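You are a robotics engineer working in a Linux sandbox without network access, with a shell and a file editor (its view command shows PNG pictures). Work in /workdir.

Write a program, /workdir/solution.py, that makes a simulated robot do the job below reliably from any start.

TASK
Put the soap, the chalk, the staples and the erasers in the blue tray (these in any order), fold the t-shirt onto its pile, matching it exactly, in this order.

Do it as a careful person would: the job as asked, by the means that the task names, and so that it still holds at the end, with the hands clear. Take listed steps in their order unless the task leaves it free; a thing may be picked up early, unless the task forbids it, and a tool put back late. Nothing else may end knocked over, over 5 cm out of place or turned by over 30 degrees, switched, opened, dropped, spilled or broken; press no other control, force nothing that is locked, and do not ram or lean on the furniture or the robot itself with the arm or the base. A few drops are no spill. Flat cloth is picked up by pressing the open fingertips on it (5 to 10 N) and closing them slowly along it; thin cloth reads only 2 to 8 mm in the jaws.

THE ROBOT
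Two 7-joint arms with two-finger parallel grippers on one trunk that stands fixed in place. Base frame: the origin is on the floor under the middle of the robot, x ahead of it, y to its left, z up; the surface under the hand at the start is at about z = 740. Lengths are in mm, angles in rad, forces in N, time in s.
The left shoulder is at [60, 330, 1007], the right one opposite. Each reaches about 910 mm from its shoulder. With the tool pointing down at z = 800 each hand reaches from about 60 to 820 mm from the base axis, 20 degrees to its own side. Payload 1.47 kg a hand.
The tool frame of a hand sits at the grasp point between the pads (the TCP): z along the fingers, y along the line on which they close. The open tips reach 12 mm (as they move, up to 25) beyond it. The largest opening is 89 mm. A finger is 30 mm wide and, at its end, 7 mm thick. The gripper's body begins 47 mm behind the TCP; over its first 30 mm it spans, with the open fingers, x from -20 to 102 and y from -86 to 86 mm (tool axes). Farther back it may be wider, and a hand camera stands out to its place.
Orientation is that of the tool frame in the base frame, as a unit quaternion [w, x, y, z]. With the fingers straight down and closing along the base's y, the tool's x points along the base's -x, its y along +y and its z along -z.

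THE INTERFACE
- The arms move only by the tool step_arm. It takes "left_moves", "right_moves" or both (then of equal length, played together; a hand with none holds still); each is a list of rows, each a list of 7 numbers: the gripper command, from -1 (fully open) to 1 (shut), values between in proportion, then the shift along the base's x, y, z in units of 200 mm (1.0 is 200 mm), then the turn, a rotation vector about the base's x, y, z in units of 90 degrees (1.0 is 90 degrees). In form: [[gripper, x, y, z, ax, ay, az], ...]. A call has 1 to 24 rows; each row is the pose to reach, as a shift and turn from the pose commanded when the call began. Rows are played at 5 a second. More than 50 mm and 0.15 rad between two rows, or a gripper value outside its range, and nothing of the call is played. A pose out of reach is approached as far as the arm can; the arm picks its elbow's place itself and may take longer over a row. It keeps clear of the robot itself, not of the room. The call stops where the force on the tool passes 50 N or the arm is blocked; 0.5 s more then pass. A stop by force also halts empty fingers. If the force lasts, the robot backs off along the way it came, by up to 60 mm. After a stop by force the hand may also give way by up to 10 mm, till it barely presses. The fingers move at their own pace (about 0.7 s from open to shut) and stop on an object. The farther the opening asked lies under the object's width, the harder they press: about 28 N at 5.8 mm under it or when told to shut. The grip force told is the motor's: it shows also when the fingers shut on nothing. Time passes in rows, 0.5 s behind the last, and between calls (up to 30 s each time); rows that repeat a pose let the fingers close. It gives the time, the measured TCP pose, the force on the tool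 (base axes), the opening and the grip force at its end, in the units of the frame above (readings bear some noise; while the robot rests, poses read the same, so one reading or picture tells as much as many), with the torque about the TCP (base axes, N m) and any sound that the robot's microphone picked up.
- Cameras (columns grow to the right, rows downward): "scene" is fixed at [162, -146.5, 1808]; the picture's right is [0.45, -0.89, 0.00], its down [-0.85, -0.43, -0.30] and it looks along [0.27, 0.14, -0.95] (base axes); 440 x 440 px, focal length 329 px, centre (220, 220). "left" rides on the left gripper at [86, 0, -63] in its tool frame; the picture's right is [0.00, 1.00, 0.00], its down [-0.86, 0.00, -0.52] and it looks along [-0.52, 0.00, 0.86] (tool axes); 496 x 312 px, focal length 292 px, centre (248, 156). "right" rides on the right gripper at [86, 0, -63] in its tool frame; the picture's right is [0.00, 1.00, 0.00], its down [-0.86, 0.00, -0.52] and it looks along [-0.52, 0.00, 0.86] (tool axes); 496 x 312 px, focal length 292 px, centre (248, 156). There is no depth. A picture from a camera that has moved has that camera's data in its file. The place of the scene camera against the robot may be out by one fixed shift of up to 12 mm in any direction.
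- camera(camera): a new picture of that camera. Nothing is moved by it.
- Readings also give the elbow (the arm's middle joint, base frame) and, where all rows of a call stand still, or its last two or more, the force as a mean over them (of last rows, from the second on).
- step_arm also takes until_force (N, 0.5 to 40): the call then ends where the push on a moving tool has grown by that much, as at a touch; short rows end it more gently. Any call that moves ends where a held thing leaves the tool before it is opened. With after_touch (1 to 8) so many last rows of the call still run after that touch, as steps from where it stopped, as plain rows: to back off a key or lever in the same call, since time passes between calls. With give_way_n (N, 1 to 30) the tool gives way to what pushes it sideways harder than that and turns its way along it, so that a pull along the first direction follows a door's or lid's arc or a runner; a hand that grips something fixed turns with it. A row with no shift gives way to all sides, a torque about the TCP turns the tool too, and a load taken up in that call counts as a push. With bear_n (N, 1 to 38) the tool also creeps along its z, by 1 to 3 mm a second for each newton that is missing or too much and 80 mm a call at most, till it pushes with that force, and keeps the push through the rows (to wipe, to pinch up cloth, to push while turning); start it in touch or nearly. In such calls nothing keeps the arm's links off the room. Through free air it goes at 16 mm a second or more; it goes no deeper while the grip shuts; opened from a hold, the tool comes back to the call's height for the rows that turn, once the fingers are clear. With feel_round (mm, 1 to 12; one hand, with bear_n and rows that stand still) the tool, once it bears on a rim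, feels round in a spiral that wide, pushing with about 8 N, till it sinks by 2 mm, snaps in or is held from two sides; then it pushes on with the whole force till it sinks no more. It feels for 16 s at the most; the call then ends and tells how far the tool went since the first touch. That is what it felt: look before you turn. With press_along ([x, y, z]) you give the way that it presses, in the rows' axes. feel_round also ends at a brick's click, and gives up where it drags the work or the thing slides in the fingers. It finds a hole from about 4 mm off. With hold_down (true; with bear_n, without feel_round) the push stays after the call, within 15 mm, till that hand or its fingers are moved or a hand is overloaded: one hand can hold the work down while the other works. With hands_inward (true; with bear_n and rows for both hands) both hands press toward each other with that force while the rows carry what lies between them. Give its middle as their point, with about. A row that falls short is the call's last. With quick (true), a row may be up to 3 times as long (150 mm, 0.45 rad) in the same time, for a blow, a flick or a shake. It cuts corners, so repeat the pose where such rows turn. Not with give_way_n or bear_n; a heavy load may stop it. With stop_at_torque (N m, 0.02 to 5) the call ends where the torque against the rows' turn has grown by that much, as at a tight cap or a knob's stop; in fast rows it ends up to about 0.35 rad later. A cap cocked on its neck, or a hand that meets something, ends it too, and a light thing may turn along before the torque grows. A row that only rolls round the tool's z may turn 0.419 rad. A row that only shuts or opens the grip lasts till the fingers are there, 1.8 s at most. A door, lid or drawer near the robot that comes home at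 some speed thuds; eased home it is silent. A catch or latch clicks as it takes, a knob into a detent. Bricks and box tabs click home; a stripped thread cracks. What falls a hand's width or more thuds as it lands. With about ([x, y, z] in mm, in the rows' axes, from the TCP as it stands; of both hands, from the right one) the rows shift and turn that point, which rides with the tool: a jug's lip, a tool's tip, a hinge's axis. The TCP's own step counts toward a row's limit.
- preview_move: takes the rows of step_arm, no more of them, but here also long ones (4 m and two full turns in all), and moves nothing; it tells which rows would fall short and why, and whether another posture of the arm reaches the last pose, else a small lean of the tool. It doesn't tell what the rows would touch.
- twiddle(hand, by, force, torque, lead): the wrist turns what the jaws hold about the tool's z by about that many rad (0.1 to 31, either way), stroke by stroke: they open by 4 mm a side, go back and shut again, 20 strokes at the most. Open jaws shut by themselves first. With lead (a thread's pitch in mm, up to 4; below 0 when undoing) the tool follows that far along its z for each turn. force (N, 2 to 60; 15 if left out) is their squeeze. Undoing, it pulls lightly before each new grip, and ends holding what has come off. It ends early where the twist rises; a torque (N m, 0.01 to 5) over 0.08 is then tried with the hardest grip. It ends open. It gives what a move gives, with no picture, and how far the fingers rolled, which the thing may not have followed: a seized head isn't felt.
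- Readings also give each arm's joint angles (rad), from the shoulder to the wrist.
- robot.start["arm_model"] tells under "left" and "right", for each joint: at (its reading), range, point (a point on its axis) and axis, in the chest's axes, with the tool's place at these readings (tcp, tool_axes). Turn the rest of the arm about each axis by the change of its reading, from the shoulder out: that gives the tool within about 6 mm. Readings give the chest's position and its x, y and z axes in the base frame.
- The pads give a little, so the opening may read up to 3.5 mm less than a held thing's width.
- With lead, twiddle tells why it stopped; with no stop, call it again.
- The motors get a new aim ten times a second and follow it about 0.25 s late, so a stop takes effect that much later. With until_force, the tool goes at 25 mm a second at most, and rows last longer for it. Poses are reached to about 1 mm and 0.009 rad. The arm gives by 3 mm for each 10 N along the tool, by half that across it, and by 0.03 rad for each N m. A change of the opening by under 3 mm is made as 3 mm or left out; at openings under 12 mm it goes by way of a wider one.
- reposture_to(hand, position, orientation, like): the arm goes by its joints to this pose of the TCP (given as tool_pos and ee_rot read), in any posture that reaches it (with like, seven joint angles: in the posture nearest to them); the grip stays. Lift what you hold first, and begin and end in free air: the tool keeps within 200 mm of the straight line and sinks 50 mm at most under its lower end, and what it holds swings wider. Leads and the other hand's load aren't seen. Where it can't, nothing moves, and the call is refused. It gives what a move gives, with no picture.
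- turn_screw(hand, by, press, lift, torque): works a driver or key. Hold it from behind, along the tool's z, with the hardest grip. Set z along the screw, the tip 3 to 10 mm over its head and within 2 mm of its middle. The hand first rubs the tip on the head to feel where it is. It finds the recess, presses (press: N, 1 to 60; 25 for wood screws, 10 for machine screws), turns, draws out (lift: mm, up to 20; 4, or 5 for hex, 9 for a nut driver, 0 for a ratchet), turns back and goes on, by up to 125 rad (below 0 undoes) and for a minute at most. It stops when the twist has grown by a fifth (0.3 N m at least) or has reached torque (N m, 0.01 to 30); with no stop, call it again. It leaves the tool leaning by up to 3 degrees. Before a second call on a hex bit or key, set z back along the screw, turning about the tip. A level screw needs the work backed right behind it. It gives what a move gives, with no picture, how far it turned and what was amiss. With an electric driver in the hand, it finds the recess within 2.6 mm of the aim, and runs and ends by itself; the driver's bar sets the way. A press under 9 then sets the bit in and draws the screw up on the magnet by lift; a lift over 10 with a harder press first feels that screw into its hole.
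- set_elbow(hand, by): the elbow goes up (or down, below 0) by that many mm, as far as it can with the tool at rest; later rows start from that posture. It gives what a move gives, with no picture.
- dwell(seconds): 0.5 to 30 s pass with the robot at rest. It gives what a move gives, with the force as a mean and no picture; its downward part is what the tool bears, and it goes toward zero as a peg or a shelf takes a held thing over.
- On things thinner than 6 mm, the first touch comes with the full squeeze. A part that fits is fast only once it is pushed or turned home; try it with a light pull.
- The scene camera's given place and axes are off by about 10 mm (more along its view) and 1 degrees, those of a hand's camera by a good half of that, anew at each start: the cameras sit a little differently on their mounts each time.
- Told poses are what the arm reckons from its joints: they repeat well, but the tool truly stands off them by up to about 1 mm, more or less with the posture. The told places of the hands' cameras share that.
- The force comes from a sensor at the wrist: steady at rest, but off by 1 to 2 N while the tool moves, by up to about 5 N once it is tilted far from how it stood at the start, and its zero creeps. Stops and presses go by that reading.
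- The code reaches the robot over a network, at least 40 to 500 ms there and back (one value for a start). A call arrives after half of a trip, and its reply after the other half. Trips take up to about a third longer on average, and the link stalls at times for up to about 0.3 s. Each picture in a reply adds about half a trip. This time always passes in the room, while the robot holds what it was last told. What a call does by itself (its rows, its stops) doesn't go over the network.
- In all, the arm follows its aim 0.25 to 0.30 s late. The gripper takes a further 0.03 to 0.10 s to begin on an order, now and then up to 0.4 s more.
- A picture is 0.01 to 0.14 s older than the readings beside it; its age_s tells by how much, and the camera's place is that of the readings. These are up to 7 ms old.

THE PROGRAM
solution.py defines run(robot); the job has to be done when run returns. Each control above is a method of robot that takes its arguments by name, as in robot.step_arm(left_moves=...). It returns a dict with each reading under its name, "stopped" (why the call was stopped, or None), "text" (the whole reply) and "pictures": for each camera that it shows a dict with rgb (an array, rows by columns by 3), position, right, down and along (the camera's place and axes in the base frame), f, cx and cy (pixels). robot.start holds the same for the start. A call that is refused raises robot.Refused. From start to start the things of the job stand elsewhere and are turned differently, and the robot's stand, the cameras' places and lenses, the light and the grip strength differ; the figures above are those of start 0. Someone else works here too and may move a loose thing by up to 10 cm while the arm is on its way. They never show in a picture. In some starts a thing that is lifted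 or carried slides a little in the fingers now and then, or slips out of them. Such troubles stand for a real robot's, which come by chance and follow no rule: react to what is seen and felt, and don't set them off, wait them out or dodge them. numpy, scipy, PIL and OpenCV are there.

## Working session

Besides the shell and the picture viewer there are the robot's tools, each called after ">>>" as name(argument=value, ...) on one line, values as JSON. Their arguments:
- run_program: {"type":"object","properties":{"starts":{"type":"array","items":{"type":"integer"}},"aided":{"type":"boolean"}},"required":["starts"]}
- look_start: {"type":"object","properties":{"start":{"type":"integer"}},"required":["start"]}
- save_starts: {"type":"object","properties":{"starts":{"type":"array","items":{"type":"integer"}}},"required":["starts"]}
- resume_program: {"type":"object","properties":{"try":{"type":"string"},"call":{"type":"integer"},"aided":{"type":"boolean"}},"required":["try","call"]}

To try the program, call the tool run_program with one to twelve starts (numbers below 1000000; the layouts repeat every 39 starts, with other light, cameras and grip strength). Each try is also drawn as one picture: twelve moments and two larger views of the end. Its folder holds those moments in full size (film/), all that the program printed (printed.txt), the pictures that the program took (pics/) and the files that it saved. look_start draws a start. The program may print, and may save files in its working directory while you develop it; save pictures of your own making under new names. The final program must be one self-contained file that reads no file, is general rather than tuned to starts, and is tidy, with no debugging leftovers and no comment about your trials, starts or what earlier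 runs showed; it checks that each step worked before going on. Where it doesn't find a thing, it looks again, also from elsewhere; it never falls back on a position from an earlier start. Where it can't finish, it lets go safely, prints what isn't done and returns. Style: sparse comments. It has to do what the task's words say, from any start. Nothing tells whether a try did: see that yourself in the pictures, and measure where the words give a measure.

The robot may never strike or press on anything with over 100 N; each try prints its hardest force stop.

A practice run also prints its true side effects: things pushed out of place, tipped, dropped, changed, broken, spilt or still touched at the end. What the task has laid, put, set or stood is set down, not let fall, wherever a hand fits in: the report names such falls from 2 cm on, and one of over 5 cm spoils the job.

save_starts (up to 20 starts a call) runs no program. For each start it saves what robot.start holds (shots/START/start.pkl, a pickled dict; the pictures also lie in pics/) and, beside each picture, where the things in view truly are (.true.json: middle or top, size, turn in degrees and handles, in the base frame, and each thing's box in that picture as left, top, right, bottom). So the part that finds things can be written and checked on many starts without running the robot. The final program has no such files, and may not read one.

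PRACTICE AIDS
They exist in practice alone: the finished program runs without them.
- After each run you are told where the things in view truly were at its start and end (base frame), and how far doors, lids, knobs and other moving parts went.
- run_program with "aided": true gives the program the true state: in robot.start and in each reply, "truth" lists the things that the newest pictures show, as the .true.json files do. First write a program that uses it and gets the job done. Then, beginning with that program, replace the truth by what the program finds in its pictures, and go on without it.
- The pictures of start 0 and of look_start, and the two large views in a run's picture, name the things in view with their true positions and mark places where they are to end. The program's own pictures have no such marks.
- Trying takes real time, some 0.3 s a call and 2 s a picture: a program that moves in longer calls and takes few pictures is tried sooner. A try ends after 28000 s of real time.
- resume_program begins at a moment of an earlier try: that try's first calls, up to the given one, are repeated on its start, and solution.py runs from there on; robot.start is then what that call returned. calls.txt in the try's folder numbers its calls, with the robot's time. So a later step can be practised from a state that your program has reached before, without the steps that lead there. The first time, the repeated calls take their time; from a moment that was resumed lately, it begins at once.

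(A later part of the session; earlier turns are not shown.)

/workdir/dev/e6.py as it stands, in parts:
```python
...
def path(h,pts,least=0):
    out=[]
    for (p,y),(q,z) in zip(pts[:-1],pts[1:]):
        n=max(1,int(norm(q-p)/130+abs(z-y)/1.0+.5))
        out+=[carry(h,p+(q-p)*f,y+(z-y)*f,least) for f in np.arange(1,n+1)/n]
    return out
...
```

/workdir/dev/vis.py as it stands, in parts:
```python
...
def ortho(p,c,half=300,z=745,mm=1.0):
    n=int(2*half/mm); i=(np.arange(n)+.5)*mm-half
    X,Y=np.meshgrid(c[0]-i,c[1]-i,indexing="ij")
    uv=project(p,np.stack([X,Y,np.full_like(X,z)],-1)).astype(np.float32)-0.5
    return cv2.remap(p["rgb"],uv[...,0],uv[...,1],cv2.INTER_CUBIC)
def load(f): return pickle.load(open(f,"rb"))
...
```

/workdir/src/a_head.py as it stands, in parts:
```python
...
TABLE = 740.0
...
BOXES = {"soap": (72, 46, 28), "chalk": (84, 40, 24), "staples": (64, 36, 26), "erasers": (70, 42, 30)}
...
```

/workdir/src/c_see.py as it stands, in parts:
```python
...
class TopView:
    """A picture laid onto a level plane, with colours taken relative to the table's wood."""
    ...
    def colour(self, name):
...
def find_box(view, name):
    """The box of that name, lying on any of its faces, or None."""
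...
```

```bash
cd /workdir; for s in 12 13 21; do echo "== $s"; cut -c1-330 runs/019_start$s/log.txt | head -34; done
```

```text
== 12
[88|77] erasers -> None
[146|128] erasers -> None
[207|177] erasers -> None
[297|226] erasers -> None
[408|279] erasers -> None
[491|330] erasers -> None
[571|383] erasers -> None
[663|434] erasers -> None
[730|485] erasers -> None
[802|536] erasers -> None
[843|562]    repost right True [1.906, -0.098, -1.157, 2.211, -0.11, 0.969, -0.52] [0.995, -0.003, -0.267, 2.236, -0.002, 0.911, -0.602]
[883|590] erasers -> None
[895|599]    repost left True [2.409, -0.25, -1.124, 1.593, -0.744, 1.492, 1.276] [0.674, -0.093, 0.38, 1.613, -0.447, 1.347, 1.096]
[964|642] erasers -> None
[982|656]   truth [[448.0, 198.0, 742.0], [618.0, 55.0, 744.0], [648.0, 103.0, 744.0], [499.0, 271.0, 748.0]] 851.0 [463.0, 176.0, 745.0] 0.2
[982|656]   truth folded teal t-shirt [453.0, 506.0, 779.0] -87.0
[982|656]   truth folded teal t-shirt [465.0, 512.0, 758.0] -89.0
[982|656]   truth pile board [450.0, 511.0, 744.0] -88.0
[989|660]   truth [[448.0, 198.0, 742.0], [618.0, 55.0, 744.0], [648.0, 103.0, 744.0], [499.0, 271.0, 748.0]] 851.0 [463.0, 176.0, 745.0] 0.2
[989|660]   truth folded teal t-shirt [453.0, 506.0, 779.0] -87.0
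[989|660]   truth folded teal t-shirt [465.0, 512.0, 758.0] -89.0
[989|660]   truth pile board [450.0, 511.0, 744.0] -88.0
== 13
[83|72] erasers -> None
[139|117] erasers -> None
[190|159] erasers -> None
[256|200] erasers -> None
[352|249] erasers -> None
[433|291] erasers -> None
[494|331] erasers -> None
[562|375] erasers -> None
[639|416] erasers -> None
[734|483] erasers -> None
[807|532] erasers -> None
[865|568] erasers -> None
[908|593]   truth [[449.0, 348.0, 742.0], [618.0, 204.0, 744.0], [648.0, 253.0, 744.0], [499.0, 421.0, 748.0]] 851.0 [463.0, 326.0, 745.0] 0.2
[908|593]   truth folded teal t-shirt [448.0, 655.0, 779.0] -95.0
[908|593]   truth folded teal t-shirt [458.0, 653.0, 758.0] -98.0
[908|593]   truth pile board [446.0, 660.0, 744.0] -97.0
[914|598]   STOP None ["left hand out of reach, approached as far as the arm can: row 9 (row 9: the arm would meet the robot's body; short by 13.0 mm and 0.07 rad)"] [('l', [369.0, 513.0, 920.0], [-0.461, -0.737, 0.412, 3.161, -2.084, 0.726, 2.62])]
[915|598]   truth [[449.0, 348.0, 742.0], [618.0, 204.0, 744.0], [648.0, 253.0, 744.0], [499.0, 421.0, 748.0]] 851.0 [463.0, 326.0, 745.0] 0.2
[915|598]   truth folded teal t-shirt [448.0, 655.0, 779.0] -95.0
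[915|598]   truth folded teal t-shirt [458.0, 653.0, 758.0] -98.0
[915|598]   truth pile board [446.0, 660.0, 744.0] -97.0
== 21
[65|55] erasers -> [620.15 -86.19]
[90|74] staples -> [568.16 -87.13]
[111|94] chalk -> [432.18 -89.6 ]
[135|115] soap -> [492.17 -88.51]
[141|119] boxes -> None
[141|119] Traceback (most recent call last):
  File "solution.py", line 1468, in run
    _run(robot); b=DEV["bench"]
    ~~~~^^^^^^^
  File "solution.py", line 1383, in run
    stack_shirt(bench)
    ~~~~~~~~~~~^^^^^^^
  File "solution.py", line 1345, in stack_shirt
    bench.find_home()
    ~~~~~~~~~~~~~~~^^
  File "solution.py", line 1435, in fh2
    log("mount",bench.mount["left"].round(3),"edge",bench.edge,"pile",bench.pile.centre,bench.pile.yaw,"tray",bench.tray.centre,bench.tray.yaw)
                                                                      ^^^^^^^^^^^^^^^^^
AttributeError: 'NoneType' object has no attribute 'centre'
```

```bash
cd /workdir; for s in 15 36; do echo "== $s"; awk '/stack ->/{f=1} f' runs/019_start$s/log.txt | cut -c1-330 | head -32; done
```

```text
== 15
[1825|358] stack -> True
[1834|365]    repost right True [-2.056, 0.901, 2.363, 2.374, -0.62, 1.419, 0.386] [-0.379, -0.588, 0.288, 2.409, 0.208, 1.218, -0.393]
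[1835|365]   truth [[268.0, 302.0, 800.0], [397.0, 180.0, 811.0], [555.0, 319.0, 810.0], [430.0, 452.0, 799.0]] 827.0 [495.0, 392.0, 791.0] 0.3
[1835|365]   truth folded teal t-shirt [423.0, 320.0, 779.0] -45.0
[1835|365]   truth folded teal t-shirt [425.0, 326.0, 758.0] -48.0
[1835|365]   truth pile board [418.0, 319.0, 744.0] -47.0
[1835|365] check -> 0.4811786555740979
[1873|380] shove -> True
[1879|385]   STOP None ["left hand out of reach, approached as far as the arm can: row 4 (row 4: the arm would meet the robot's body; short by 19.0 mm and 0.0 rad)"] [('l', [148.0, 494.0, 779.0], [-0.887, -1.717, -1.599, 3.157, -1.26, 1.489, -0.96])]
[1880|386]   STOP None ["left hand out of reach, approached as far as the arm can: row 1 (row 1: the arm would meet the robot's body; short by 42.0 mm and 0.0 rad)"] [('l', [148.0, 494.0, 779.0], [-0.885, -1.716, -1.597, 3.159, -1.262, 1.489, -0.956])]
[1882|388] shove -> False
[1887|390]   truth folded teal t-shirt [334.0, 502.0, 779.0] -92.0
[1887|390]   truth folded teal t-shirt [343.0, 501.0, 758.0] -96.0
[1887|390]   truth pile board [330.0, 505.0, 744.0] -95.0
[1892|395]   STOP None ['left hand out of reach, approached as far as the arm can: row 4 (row 4: joint 2, 4 at its end (1 is at the shoulder); short by 36.0 mm and 0.0 rad)'] [('l', [149.0, 490.0, 795.0], [-0.899, -1.997, -1.602, 3.159, -1.262, 1.745, -0.86])]
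[1893|396]   STOP None ["left hand out of reach, approached as far as the arm can: row 1 (row 1: the arm would meet the robot's body; short by 29.0 mm and 0.0 rad)"] [('l', [149.0, 490.0, 795.0], [-0.897, -1.995, -1.6, 3.159, -1.264, 1.745, -0.859])]
[1895|398] shove -> False
[1900|401]   truth folded teal t-shirt [334.0, 502.0, 779.0] -92.0
[1900|401]   truth folded teal t-shirt [343.0, 501.0, 758.0] -96.0
[1900|401]   truth pile board [330.0, 505.0, 744.0] -95.0
[1905|405]   STOP None ["left hand out of reach, approached as far as the arm can: row 4 (row 4: the arm would meet the robot's body; short by 34.0 mm and 0.0 rad)"] [('l', [148.0, 490.0, 793.0], [-0.899, -1.953, -1.595, 3.159, -1.257, 1.709, -0.881])]
[1906|406]   STOP None ["left hand out of reach, approached as far as the arm can: row 1 (row 1: the arm would meet the robot's body; short by 27.0 mm and 0.0 rad)"] [('l', [148.0, 490.0, 792.0], [-0.904, -1.96, -1.606, 3.161, -1.267, 1.716, -0.881])]
[1909|408] shove -> False
[1913|410]   truth folded teal t-shirt [334.0, 502.0, 779.0] -92.0
[1913|410]   truth folded teal t-shirt [343.0, 501.0, 758.0] -96.0
[1913|410]   truth pile board [330.0, 505.0, 744.0] -95.0
[1915|412]   truth folded teal t-shirt [334.0, 502.0, 779.0] -92.0
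[1915|412]   truth folded teal t-shirt [343.0, 501.0, 758.0] -96.0
[1915|412]   truth pile board [330.0, 505.0, 744.0] -95.0
[1920|417]   STOP None ['left hand out of reach, approached as far as the arm can: row 4 (row 4: joint 2, 4 at its end (1 is at the shoulder); short by 34.0 mm and 0.0 rad)'] [('l', [148.0, 489.0, 793.0], [-0.897, -2.012, -1.614, 3.159, -1.276, 1.768, -0.855])]
[1922|419]   STOP None ['left hand out of reach, approached as far as the arm can: row 1 (row 1: joint 2, 4 at its end (1 is at the shoulder); short by 28.0 mm and 0.0 rad)'] [('l', [149.0, 489.0, 793.0], [-0.89, -2.012, -1.614, 3.159, -1.278, 1.766, -0.848])]
[1924|420] shove -> False
== 36
[1514|350] stack -> True
[1523|357]    repost right True [-2.22, 0.784, 2.447, 2.384, -0.496, 1.34, 0.267] [-0.375, -0.595, 0.288, 2.414, 0.206, 1.215, -0.389]
[1524|357]   truth [[311.0, 259.0, 827.0], [413.0, 158.0, 815.0], [568.0, 288.0, 806.0], [452.0, 432.0, 806.0]] 840.0 [509.0, 370.0, 791.0] 0.28
[1524|357]   truth folded teal t-shirt [435.0, 290.0, 779.0] -46.0
[1524|357]   truth pile board [430.0, 291.0, 744.0] -47.0
[1524|357] check -> 0.46451298826419296
[1578|371] shove -> True
[1583|376]   STOP None ['left hand out of reach, approached as far as the arm can: row 1 (row 1: joint 2, 4 at its end (1 is at the shoulder); short by 9.0 mm and 0.0 rad)'] [('l', [221.0, 449.0, 879.0], [-0.258, -2.018, -0.883, 3.163, -0.81, 1.609, -0.161])]
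[1584|377]   STOP None ['left hand out of reach, approached as far as the arm can: row 1 (row 1: joint 2, 4 at its end (1 is at the shoulder); short by 34.0 mm and 0.0 rad)'] [('l', [222.0, 449.0, 877.0], [-0.239, -2.016, -0.909, 3.157, -0.838, 1.614, -0.143])]
[1586|380] shove -> False
[1590|382]   truth folded teal t-shirt [411.0, 459.0, 779.0] -85.0
[1590|382]   truth pile board [407.0, 463.0, 744.0] -86.0
[1596|387]   STOP None ['left hand out of reach, approached as far as the arm can: row 1 (row 1: joint 2, 4 at its end (1 is at the shoulder); short by 8.0 mm and 0.0 rad)'] [('l', [218.0, 450.0, 879.0], [-0.276, -2.021, -0.888, 3.161, -0.805, 1.616, -0.176])]
[1598|389]   STOP None ['left hand out of reach, approached as far as the arm can: row 1 (row 1: joint 2, 4 at its end (1 is at the shoulder); short by 33.0 mm and 0.0 rad)'] [('l', [219.0, 451.0, 877.0], [-0.269, -2.019, -0.902, 3.161, -0.824, 1.618, -0.169])]
[1601|390] shove -> False
[1604|393]   truth folded teal t-shirt [411.0, 459.0, 779.0] -85.0
[1604|393]   truth pile board [407.0, 463.0, 744.0] -86.0
[1609|398]   STOP None ['left hand out of reach, approached as far as the arm can: row 1 (row 1: joint 2, 4 at its end (1 is at the shoulder); short by 7.0 mm and 0.0 rad)'] [('l', [219.0, 450.0, 877.0], [-0.278, -2.021, -0.902, 3.161, -0.817, 1.618, -0.175])]
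[1611|399]   STOP None ['left hand out of reach, approached as far as the arm can: row 1 (row 1: joint 2, 4 at its end (1 is at the shoulder); short by 33.0 mm and 0.0 rad)'] [('l', [219.0, 451.0, 875.0], [-0.271, -2.019, -0.92, 3.163, -0.838, 1.62, -0.168])]
[1613|400] shove -> False
[1617|403]   truth folded teal t-shirt [411.0, 459.0, 779.0] -85.0
[1617|403]   truth pile board [407.0, 463.0, 744.0] -86.0
[1620|405]   truth folded teal t-shirt [411.0, 459.0, 779.0] -85.0
[1620|405]   truth pile board [407.0, 463.0, 744.0] -86.0
[1625|409]   STOP None ['left hand out of reach, approached as far as the arm can: row 1 (row 1: joint 2, 4 at its end (1 is at the shoulder); short by 6.0 mm and 0.0 rad)'] [('l', [219.0, 451.0, 875.0], [-0.281, -2.021, -0.925, 3.159, -0.829, 1.62, -0.175])]
[1628|411]   STOP None ['left hand out of reach, approached as far as the arm can: row 1 (row 1: joint 2, 4 at its end (1 is at the shoulder); short by 33.0 mm and 0.0 rad)'] [('l', [219.0, 452.0, 873.0], [-0.284, -2.018, -0.937, 3.164, -0.845, 1.616, -0.176])]
[1630|412] shove -> False
[1636|415]   truth folded teal t-shirt [411.0, 459.0, 779.0] -85.0
[1636|415]   truth pile board [407.0, 463.0, 744.0] -86.0
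[1641|420]   STOP None ['left hand out of reach, approached as far as the arm can: row 1 (row 1: joint 2, 4 at its end (1 is at the shoulder); short by 7.0 mm and 0.0 rad)'] [('l', [217.0, 450.0, 878.0], [-0.284, -2.023, -0.901, 3.161, -0.81, 1.621, -0.183])]
[1643|422]   STOP None ['left hand out of reach, approached as far as the arm can: row 1 (row 1: joint 2, 4 at its end (1 is at the shoulder); short by 33.0 mm and 0.0 rad)'] [('l', [219.0, 451.0, 875.0], [-0.274, -2.023, -0.92, 3.163, -0.836, 1.621, -0.173])]
[1645|424] shove -> False
```

```bash
cd /workdir; ls runs/019_start12/*.pkl | head -24 | xargs -n1 basename | tr '\n' ' '; ls runs/019_start13/*.pkl | head -20 | xargs -n1 basename | tr '\n' ' '; python3 - <<'E'
import glob,pickle,cv2,numpy as np
ims=[]
for s in (12,13):
  for f in sorted(glob.glob(f'runs/019_start{s}/*.pkl'))[5:11]:
    im=pickle.load(open(f,'rb'))['pic']['rgb'][:,:,::-1].copy()
    cv2.putText(im,f[9:],(3,16),0,.6,(255,255,255),1); ims.append(im)
cv2.imwrite('v/o.png',np.vstack([np.hstack(ims[i:i+3]) for i in range(0,12,3)]))
E
sed -n 1,45p runs/019_start12/calls.txt | cut -c1-200
```

```text
s001_left_survey.pkl s002_left_survey.pkl s003_left_survey.pkl s004_left_survey.pkl s005_left_survey.pkl s006_left_boxes.pkl s007_left_boxes.pkl s008_right_erasers.pkl s009_right_erasers.pkl s010_right_erasers.pkl s011_right_erasers.pkl s012_right_erasers.pkl s013_right_erasers.pkl s014_right_erasers.pkl s015_left_erasers.pkl s016_left_erasers.pkl s017_right_erasers.pkl s018_right_erasers.pkl s019_right_erasers.pkl s020_right_erasers.pkl s021_right_erasers.pkl s022_right_erasers.pkl s023_right_erasers.pkl s024_left_erasers.pkl s001_left_survey.pkl s002_left_survey.pkl s003_left_survey.pkl s004_left_survey.pkl s005_left_survey.pkl s006_left_boxes.pkl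 s007_right_erasers.pkl s008_right_erasers.pkl s009_right_erasers.pkl s010_right_erasers.pkl s011_right_erasers.pkl s012_left_erasers.pkl s013_right_erasers.pkl s014_right_erasers.pkl s015_right_erasers.pkl s016_right_erasers.pkl s017_right_erasers.pkl s018_left_erasers.pkl s019_left_erasers.pkl s020_left_erasers.pkl 1 4.2 s reposture_to
2 8.5 s reposture_to
3 10.8 s step_arm
4 11.1 s camera
5 15.1 s step_arm
6 15.4 s camera
7 18.8 s step_arm
8 19.2 s camera
9 23.2 s step_arm
10 23.5 s camera
11 27.1 s step_arm
12 27.4 s camera
13 32.6 s step_arm
14 33.0 s camera
15 36.5 s step_arm
16 36.8 s camera
17 39.5 s step_arm
18 41.4 s step_arm
19 43.5 s step_arm
20 43.8 s camera
21 45.1 s step_arm
22 45.4 s camera
23 47.1 s step_arm
24 47.4 s camera
25 49.3 s step_arm
26 49.6 s camera
27 51.5 s step_arm
28 55.5 s step_arm
29 57.3 s step_arm
30 58.6 s step_arm
31 60.0 s step_arm
32 61.1 s step_arm
33 61.5 s camera
34 63.2 s step_arm
35 63.6 s camera
36 65.6 s step_arm
37 65.9 s camera
38 67.2 s step_arm
39 71.2 s step_arm
40 73.1 s step_arm
41 74.3 s step_arm
42 75.8 s step_arm
43 77.0 s step_arm
44 81.3 s step_arm
45 81.6 s camera
```

View /workdir/v/o.png

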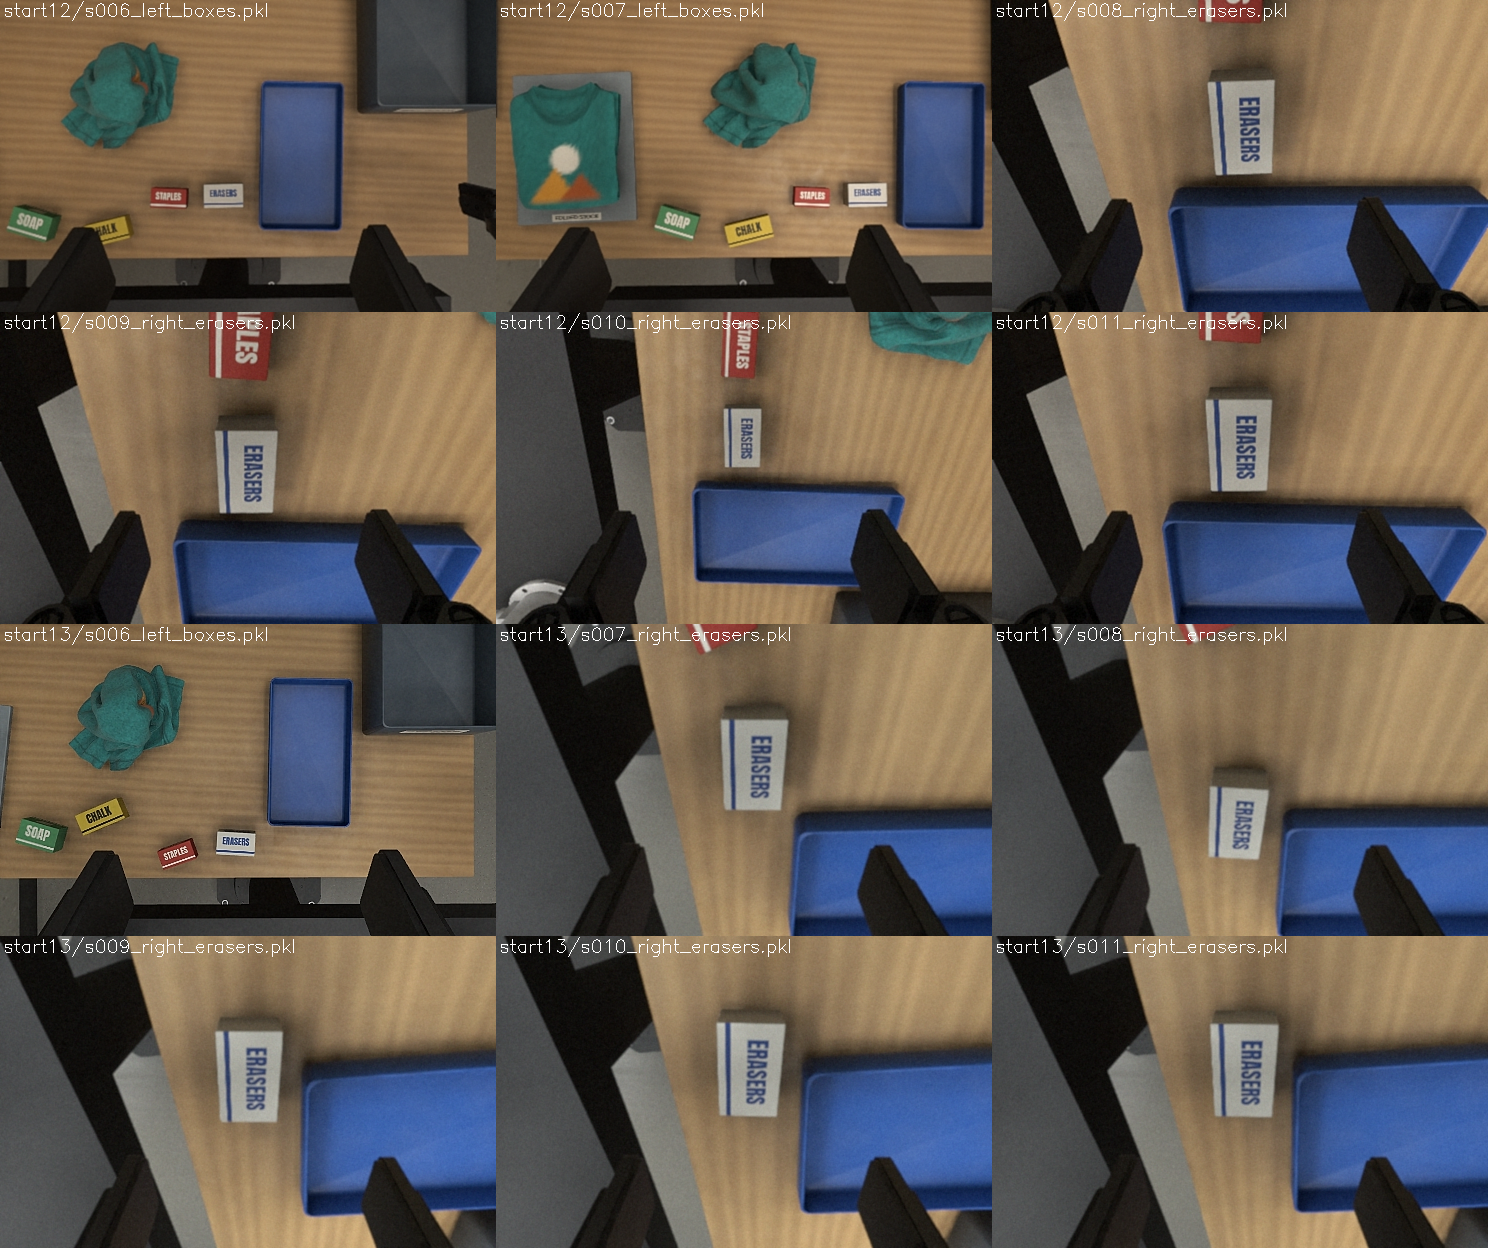

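```bash
cd /workdir; cat > dev/t18.py <<'E'
import sys; sys.path.insert(0,'/workdir/dev'); from t13 import *
for f in sys.argv[1:]:
    d=pickle.load(open(f,'rb')); name=f.split('_')[-1][:-4]
    if name not in BOXES or '_left_' in f and d['pic']['position'][2]>1150: continue
    T=[x for x in d['truth'] if x['name']==name]
    if not T: print(f[-24:],'not in view'); continue
    c=np.array(T[0]['centre'][:2]); v=TopView(d['pic'],c,220,z=TABLE+15,step=1.0); b=find_box(v,name)
    print(f[-34:],'%.0f'%d['time'],T[0]['centre'],T[0]['yaw'],'cam z',d['pic']['position'][2].round(),b and ((b.centre-c).round(1),round(np.degrees(b.yaw)),b.size,round(b.error,1)))
E
python3 dev/t18.py $(ls runs/019_start12/*.pkl | head -40) $(ls runs/019_start13/*.pkl | head -70)
```

```text
019_start12/s008_right_erasers.pkl 44 [361.0, -30.0, 755.0] -89.0 cam z 933.0 (array([ 2.2, 25.7]), -89, (42, 30, 70), 2.1)
019_start12/s009_right_erasers.pkl 45 [361.0, -30.0, 755.0] -89.0 cam z 933.0 None
019_start12/s010_right_erasers.pkl 47 [361.0, -30.0, 755.0] -89.0 cam z 1079.0 (array([2.2, 4.5]), -90, (70, 42, 30), 2.3)
019_start12/s011_right_erasers.pkl 49 [361.0, -30.0, 755.0] -89.0 cam z 933.0 (array([ 2.2, 27.1]), -89, (42, 30, 70), 2.1)
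019_start12/s012_right_erasers.pkl 61 [363.0, -30.0, 755.0] -90.0 cam z 934.0 None
019_start12/s013_right_erasers.pkl 63 [363.0, -30.0, 755.0] -90.0 cam z 1079.0 (array([2.2, 4.5]), -90, (70, 42, 30), 2.2)
019_start12/s014_right_erasers.pkl 66 [363.0, -30.0, 755.0] -90.0 cam z 934.0 (array([ 2.2, 27.2]), -89, (42, 30, 70), 1.8)
019_start12/s017_right_erasers.pkl 92 [365.0, -31.0, 755.0] -91.0 cam z 934.0 (array([ 2.2, 26.1]), -90, (42, 30, 70), 2.1)
019_start12/s018_right_erasers.pkl 94 [365.0, -31.0, 755.0] -91.0 cam z 933.0 None
019_start12/s019_right_erasers.pkl 96 [365.0, -31.0, 755.0] -91.0 cam z 1078.0 (array([1.9, 4.6]), 90, (70, 42, 30), 2.3)
019_start12/s020_right_erasers.pkl 98 [365.0, -31.0, 755.0] -91.0 cam z 933.0 (array([ 2.2, 27.3]), 89, (42, 30, 70), 2.1)
019_start12/s021_right_erasers.pkl 111 [367.0, -31.0, 755.0] -91.0 cam z 934.0 None
019_start12/s022_right_erasers.pkl 113 [367.0, -31.0, 755.0] -91.0 cam z 1079.0 (array([1.4, 4.7]), 90, (70, 42, 30), 2.1)
019_start12/s023_right_erasers.pkl 115 [367.0, -31.0, 755.0] -91.0 cam z 935.0 (array([ 1.8, 27.1]), 89, (42, 30, 70), 2.0)
019_start12/s026_right_erasers.pkl 142 [368.0, -31.0, 755.0] -92.0 cam z 932.0 (array([ 1.3, 26. ]), 89, (42, 30, 70), 2.1)
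019_start12/s027_right_erasers.pkl 143 [368.0, -31.0, 755.0] -92.0 cam z 933.0 None
019_start12/s028_right_erasers.pkl 145 [368.0, -31.0, 755.0] -92.0 cam z 1078.0 (array([1.1, 4.3]), 89, (70, 42, 30), 2.2)
019_start12/s029_right_erasers.pkl 148 [368.0, -31.0, 755.0] -92.0 cam z 933.0 (array([ 1.7, 26.7]), 88, (42, 30, 70), 2.1)
019_start12/s030_right_erasers.pkl 160 [368.0, -32.0, 755.0] -92.0 cam z 933.0 None
019_start12/s031_right_erasers.pkl 162 [368.0, -32.0, 755.0] -92.0 cam z 1078.0 (array([2.1, 5.1]), 89, (70, 42, 30), 2.2)
019_start12/s032_right_erasers.pkl 164 [368.0, -32.0, 755.0] -92.0 cam z 934.0 (array([ 3. , 27.8]), 88, (42, 30, 70), 2.0)
019_start12/s035_right_erasers.pkl 192 [370.0, -32.0, 755.0] -93.0 cam z 934.0 (array([ 3.3, 25.2]), 88, (42, 30, 70), 2.2)
019_start12/s036_right_erasers.pkl 194 [370.0, -32.0, 755.0] -93.0 cam z 933.0 None
019_start12/s037_right_erasers.pkl 196 [370.0, -32.0, 755.0] -93.0 cam z 1078.0 (array([1.8, 4. ]), 88, (70, 42, 30), 2.0)
019_start12/s038_right_erasers.pkl 198 [370.0, -32.0, 755.0] -93.0 cam z 934.0 (array([ 3.3, 27. ]), 88, (42, 30, 70), 2.0)
019_start12/s039_right_erasers.pkl 210 [372.0, -33.0, 755.0] -93.0 cam z 933.0 (array([ 3.3, 34.5]), 87, (42, 30, 70), 1.9)
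019_start12/s040_right_erasers.pkl 212 [372.0, -33.0, 755.0] -93.0 cam z 1078.0 (array([1.3, 4.6]), 88, (70, 42, 30), 2.0)
019_start13/s007_right_erasers.pkl 41 [312.0, 107.0, 755.0] -94.0 cam z 934.0 (array([ 4.8, -2.8]), 87, (70, 42, 30), 2.9)
019_start13/s008_right_erasers.pkl 52 [306.0, 52.0, 755.0] -96.0 cam z 933.0 (array([5.6, 1.4]), 83, (70, 42, 30), 2.9)
019_start13/s009_right_erasers.pkl 54 [306.0, 52.0, 755.0] -96.0 cam z 933.0 (array([ 4.9, -2.3]), 83, (70, 42, 30), 3.0)
019_start13/s010_right_erasers.pkl 60 [306.0, 52.0, 755.0] -96.0 cam z 932.0 (array([ 5. , -2.4]), 83, (70, 42, 30), 3.2)
019_start13/s011_right_erasers.pkl 66 [306.0, 52.0, 755.0] -96.0 cam z 933.0 (array([ 5.1, -2.8]), 84, (70, 42, 30), 3.0)
019_start13/s013_right_erasers.pkl 86 [306.0, 52.0, 755.0] -96.0 cam z 933.0 (array([ 5.2, -2.5]), 83, (70, 42, 30), 2.7)
019_start13/s014_right_erasers.pkl 93 [306.0, 52.0, 755.0] -96.0 cam z 933.0 (array([ 4.9, -3. ]), 83, (70, 42, 30), 2.8)
019_start13/s015_right_erasers.pkl 98 [306.0, 52.0, 755.0] -96.0 cam z 934.0 (array([ 5.1, -3. ]), 83, (70, 42, 30), 2.9)
019_start13/s016_right_erasers.pkl 105 [305.0, 52.0, 755.0] -96.0 cam z 933.0 (array([ 4.6, -3.4]), 84, (70, 42, 30), 3.0)
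019_start13/s017_right_erasers.pkl 111 [304.0, 52.0, 755.0] -96.0 cam z 934.0 (array([ 4.8, -2.8]), 85, (70, 42, 30), 2.8)
/019_start13/s019_left_erasers.pkl 128 [301.0, 52.0, 755.0] -94.0 cam z 932.0 (array([-0.3, -0.7]), 86, (70, 42, 30), 1.0)
/019_start13/s020_left_erasers.pkl 134 [301.0, 52.0, 755.0] -94.0 cam z 932.0 (array([-1.1, -0.8]), 86, (70, 42, 30), 1.0)
/019_start13/s021_left_erasers.pkl 140 [298.0, 52.0, 755.0] -93.0 cam z 932.0 (array([-0.1, -0.2]), 87, (70, 42, 30), 1.0)
/019_start13/s022_left_erasers.pkl 146 [298.0, 52.0, 755.0] -92.0 cam z 933.0 (array([-0.5,  0.1]), 88, (70, 42, 30), 0.8)
/019_start13/s023_left_erasers.pkl 153 [296.0, 52.0, 755.0] -92.0 cam z 933.0 (array([-0.7,  0.4]), 88, (70, 42, 30), 0.5)
/019_start13/s025_left_erasers.pkl 169 [292.0, 52.0, 755.0] -91.0 cam z 933.0 (array([-0.1,  0.6]), 89, (70, 42, 30), 0.8)
/019_start13/s026_left_erasers.pkl 175 [290.0, 53.0, 755.0] -90.0 cam z 932.0 (array([-0.6, -0.3]), 90, (70, 42, 30), 0.9)
/019_start13/s027_left_erasers.pkl 181 [289.0, 53.0, 755.0] -90.0 cam z 933.0 (array([-0.7, -0.9]), 90, (70, 42, 30), 0.9)
/019_start13/s028_left_erasers.pkl 188 [284.0, 53.0, 755.0] -90.0 cam z 933.0 (array([ 0.2, -0.6]), 90, (70, 42, 30), 1.0)
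/019_start13/s029_left_erasers.pkl 194 [280.0, 53.0, 755.0] -89.0 cam z 933.0 (array([-0. ,  0.4]), 90, (70, 42, 30), 1.1)
019_start13/s031_right_erasers.pkl 211 [278.0, 54.0, 755.0] -89.0 cam z 933.0 (array([ 3.9, -2.2]), 90, (70, 42, 30), 3.6)
019_start13/s032_right_erasers.pkl 218 [278.0, 54.0, 755.0] -89.0 cam z 933.0 (array([ 3.7, -2.7]), -90, (70, 42, 30), 3.6)
019_start13/s033_right_erasers.pkl 230 [280.0, 54.0, 755.0] -89.0 cam z 934.0 (array([ 4.6, -0.5]), 90, (70, 42, 30), 3.6)
019_start13/s034_right_erasers.pkl 241 [283.0, 53.0, 755.0] -90.0 cam z 934.0 (array([ 3.9, -0.3]), 90, (70, 42, 30), 2.8)
019_start13/s035_right_erasers.pkl 242 [283.0, 53.0, 755.0] -90.0 cam z 934.0 (array([ 4.3, -2.1]), 90, (70, 42, 30), 2.9)
019_start13/s037_right_erasers.pkl 259 [280.0, 53.0, 755.0] -91.0 cam z 934.0 (array([ 4. , -2.2]), -90, (70, 42, 30), 3.6)
019_start13/s038_right_erasers.pkl 265 [277.0, 53.0, 755.0] -90.0 cam z 933.0 (array([ 4.5, -2.5]), -90, (70, 42, 30), 3.7)
019_start13/s039_right_erasers.pkl 271 [277.0, 53.0, 755.0] -90.0 cam z 933.0 (array([ 4.1, -2.5]), 90, (70, 42, 30), 3.6)
019_start13/s040_right_erasers.pkl 277 [273.0, 53.0, 755.0] -90.0 cam z 932.0 (array([ 4.3, -2.2]), 90, (70, 42, 30), 3.6)
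019_start13/s041_right_erasers.pkl 284 [270.0, 53.0, 755.0] -90.0 cam z 932.0 (array([ 4.1, -2.6]), 90, (70, 42, 30), 3.5)
/019_start13/s043_left_erasers.pkl 300 [269.0, 53.0, 755.0] -90.0 cam z 932.0 (array([ 0.2, -0.3]), 90, (70, 42, 30), 1.0)
/019_start13/s044_left_erasers.pkl 306 [266.0, 53.0, 755.0] -90.0 cam z 933.0 (array([ 0.1, -0.4]), 89, (70, 42, 30), 1.0)
/019_start13/s045_left_erasers.pkl 312 [265.0, 52.0, 755.0] -90.0 cam z 932.0 (array([0. , 0.4]), 90, (70, 42, 30), 1.0)
/019_start13/s046_left_erasers.pkl 318 [264.0, 52.0, 755.0] -89.0 cam z 932.0 (array([-0.2, -0. ]), -89, (70, 42, 30), 0.8)
/019_start13/s047_left_erasers.pkl 325 [261.0, 52.0, 755.0] -89.0 cam z 933.0 (array([-0.1, -0.1]), -89, (70, 42, 30), 1.1)
019_start13/s049_right_erasers.pkl 343 [261.0, 52.0, 755.0] -89.0 cam z 934.0 (array([ 3.1, 19.4]), -89, (42, 30, 70), 2.6)
019_start13/s050_right_erasers.pkl 350 [257.0, 52.0, 755.0] -90.0 cam z 934.0 (array([ 4.6, 18.8]), 89, (42, 30, 70), 2.8)
019_start13/s051_right_erasers.pkl 356 [256.0, 52.0, 755.0] -89.0 cam z 933.0 (array([ 3.9, 18.2]), -89, (42, 30, 70), 2.7)
019_start13/s052_right_erasers.pkl 362 [254.0, 52.0, 755.0] -89.0 cam z 932.0 (array([ 4.8, 18.5]), -89, (42, 30, 70), 2.5)
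019_start13/s053_right_erasers.pkl 368 [254.0, 52.0, 755.0] -89.0 cam z 933.0 (array([ 4.8, -2. ]), -90, (70, 42, 30), 3.6)
/019_start13/s055_left_erasers.pkl 385 [250.0, 51.0, 755.0] -89.0 cam z 932.0 (array([0.1, 0. ]), -89, (70, 42, 30), 1.2)
/019_start13/s056_left_erasers.pkl 392 [250.0, 51.0, 755.0] -89.0 cam z 933.0 (array([-0.2,  0.1]), -89, (70, 42, 30), 1.3)
/019_start13/s057_left_erasers.pkl 398 [249.0, 51.0, 755.0] -89.0 cam z 932.0 (array([0.1, 0.4]), -90, (70, 42, 30), 0.9)
/019_start13/s058_left_erasers.pkl 404 [245.0, 51.0, 755.0] -88.0 cam z 932.0 (array([-0.3,  0.5]), -89, (70, 42, 30), 1.1)
/019_start13/s059_left_erasers.pkl 410 [244.0, 51.0, 755.0] -88.0 cam z 932.0 (array([-0.4, -0.1]), -88, (70, 42, 30), 0.8)
019_start13/s061_right_erasers.pkl 428 [243.0, 50.0, 755.0] -88.0 cam z 934.0 (array([ 3.1, 20. ]), -88, (42, 30, 70), 2.6)
019_start13/s062_right_erasers.pkl 437 [243.0, 50.0, 755.0] -88.0 cam z 933.0 (array([ 2.6, 25.9]), -89, (42, 30, 70), 2.5)
019_start13/s063_right_erasers.pkl 448 [245.0, 50.0, 755.0] -89.0 cam z 934.0 (array([4.8, 0.4]), -90, (70, 42, 30), 3.7)
019_start13/s064_right_erasers.pkl 460 [248.0, 50.0, 755.0] -91.0 cam z 934.0 (array([ 4.2, -1.4]), 90, (70, 42, 30), 3.7)
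019_start13/s065_right_erasers.pkl 472 [249.0, 49.0, 755.0] -93.0 cam z 934.0 (array([ 4.3, 27.1]), 87, (42, 30, 70), 2.6)
019_start13/s067_right_erasers.pkl 494 [251.0, 49.0, 755.0] -94.0 cam z 935.0 (array([ 5.4, 18.9]), 86, (42, 30, 70), 2.7)
019_start13/s068_right_erasers.pkl 503 [251.0, 49.0, 755.0] -94.0 cam z 933.0 (array([ 6.3, 24.2]), 85, (42, 30, 70), 2.3)
019_start13/s069_right_erasers.pkl 510 [248.0, 48.0, 755.0] -94.0 cam z 934.0 (array([ 7.3, 26.5]), 86, (42, 30, 70), 2.5)
019_start13/s070_right_erasers.pkl 517 [248.0, 48.0, 755.0] -94.0 cam z 933.0 (array([ 6.9, 27.1]), 86, (42, 30, 70), 2.4)
```

```bash
cd /workdir; cat > dev/t19.py <<'E'
import sys; sys.path.insert(0,'/workdir/dev'); from t13 import *
import vis
ims=[]
for f in sys.argv[1:]:
    d=pickle.load(open(f,'rb')); name=f.split('_')[-1][:-4]
    T=[x for x in d['truth'] if x['name']==name]; c=np.array(T[0]['centre'][:2]); v=TopView(d['pic'],c,100,z=TABLE+15,step=1.0)
    im=vis.ortho(d['pic'],c,100,TABLE+15)[::-1,::-1,::-1].copy()
    m=np.dstack([v.colour('white')*255,(v.colour('white')&(v.light>0.08))*255,v.colour('wood')*200]).astype(np.uint8)
    l=np.dstack([np.clip(128+x*200,0,255) for x in (v.light,)*3]).astype(np.uint8)
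    print(f,[round(float(np.median(x[85:115,92:108])),2) for x in (v.red,v.blue,v.light)], [round(float(np.percentile(x[85:115,70:130],80)),2) for x in (v.light,)])
    ims.append(np.vstack([im,m,l]))
cv2.imwrite('v/a.png',cv2.resize(np.hstack(ims),None,fx=1.5,fy=1.5))
E
python3 dev/t19.py runs/019_start12/s00[89]*.pkl runs/019_start12/s010*.pkl runs/019_start13/s009*.pkl runs/019_start13/s049*.pkl  runs/019_start13/s019*.pkl
```

```text
runs/019_start12/s008_right_erasers.pkl [-0.22, 0.37, -0.03] [0.23]
runs/019_start12/s009_right_erasers.pkl [-0.22, 0.38, 0.04] [0.26]
runs/019_start12/s010_right_erasers.pkl [-0.2, 0.37, -0.03] [0.2]
runs/019_start13/s009_right_erasers.pkl [-0.2, 0.33, 0.08] [0.25]
runs/019_start13/s049_right_erasers.pkl [-0.2, 0.36, 0.04] [0.23]
runs/019_start13/s019_left_erasers.pkl [-0.26, 0.45, 0.07] [0.33]
```

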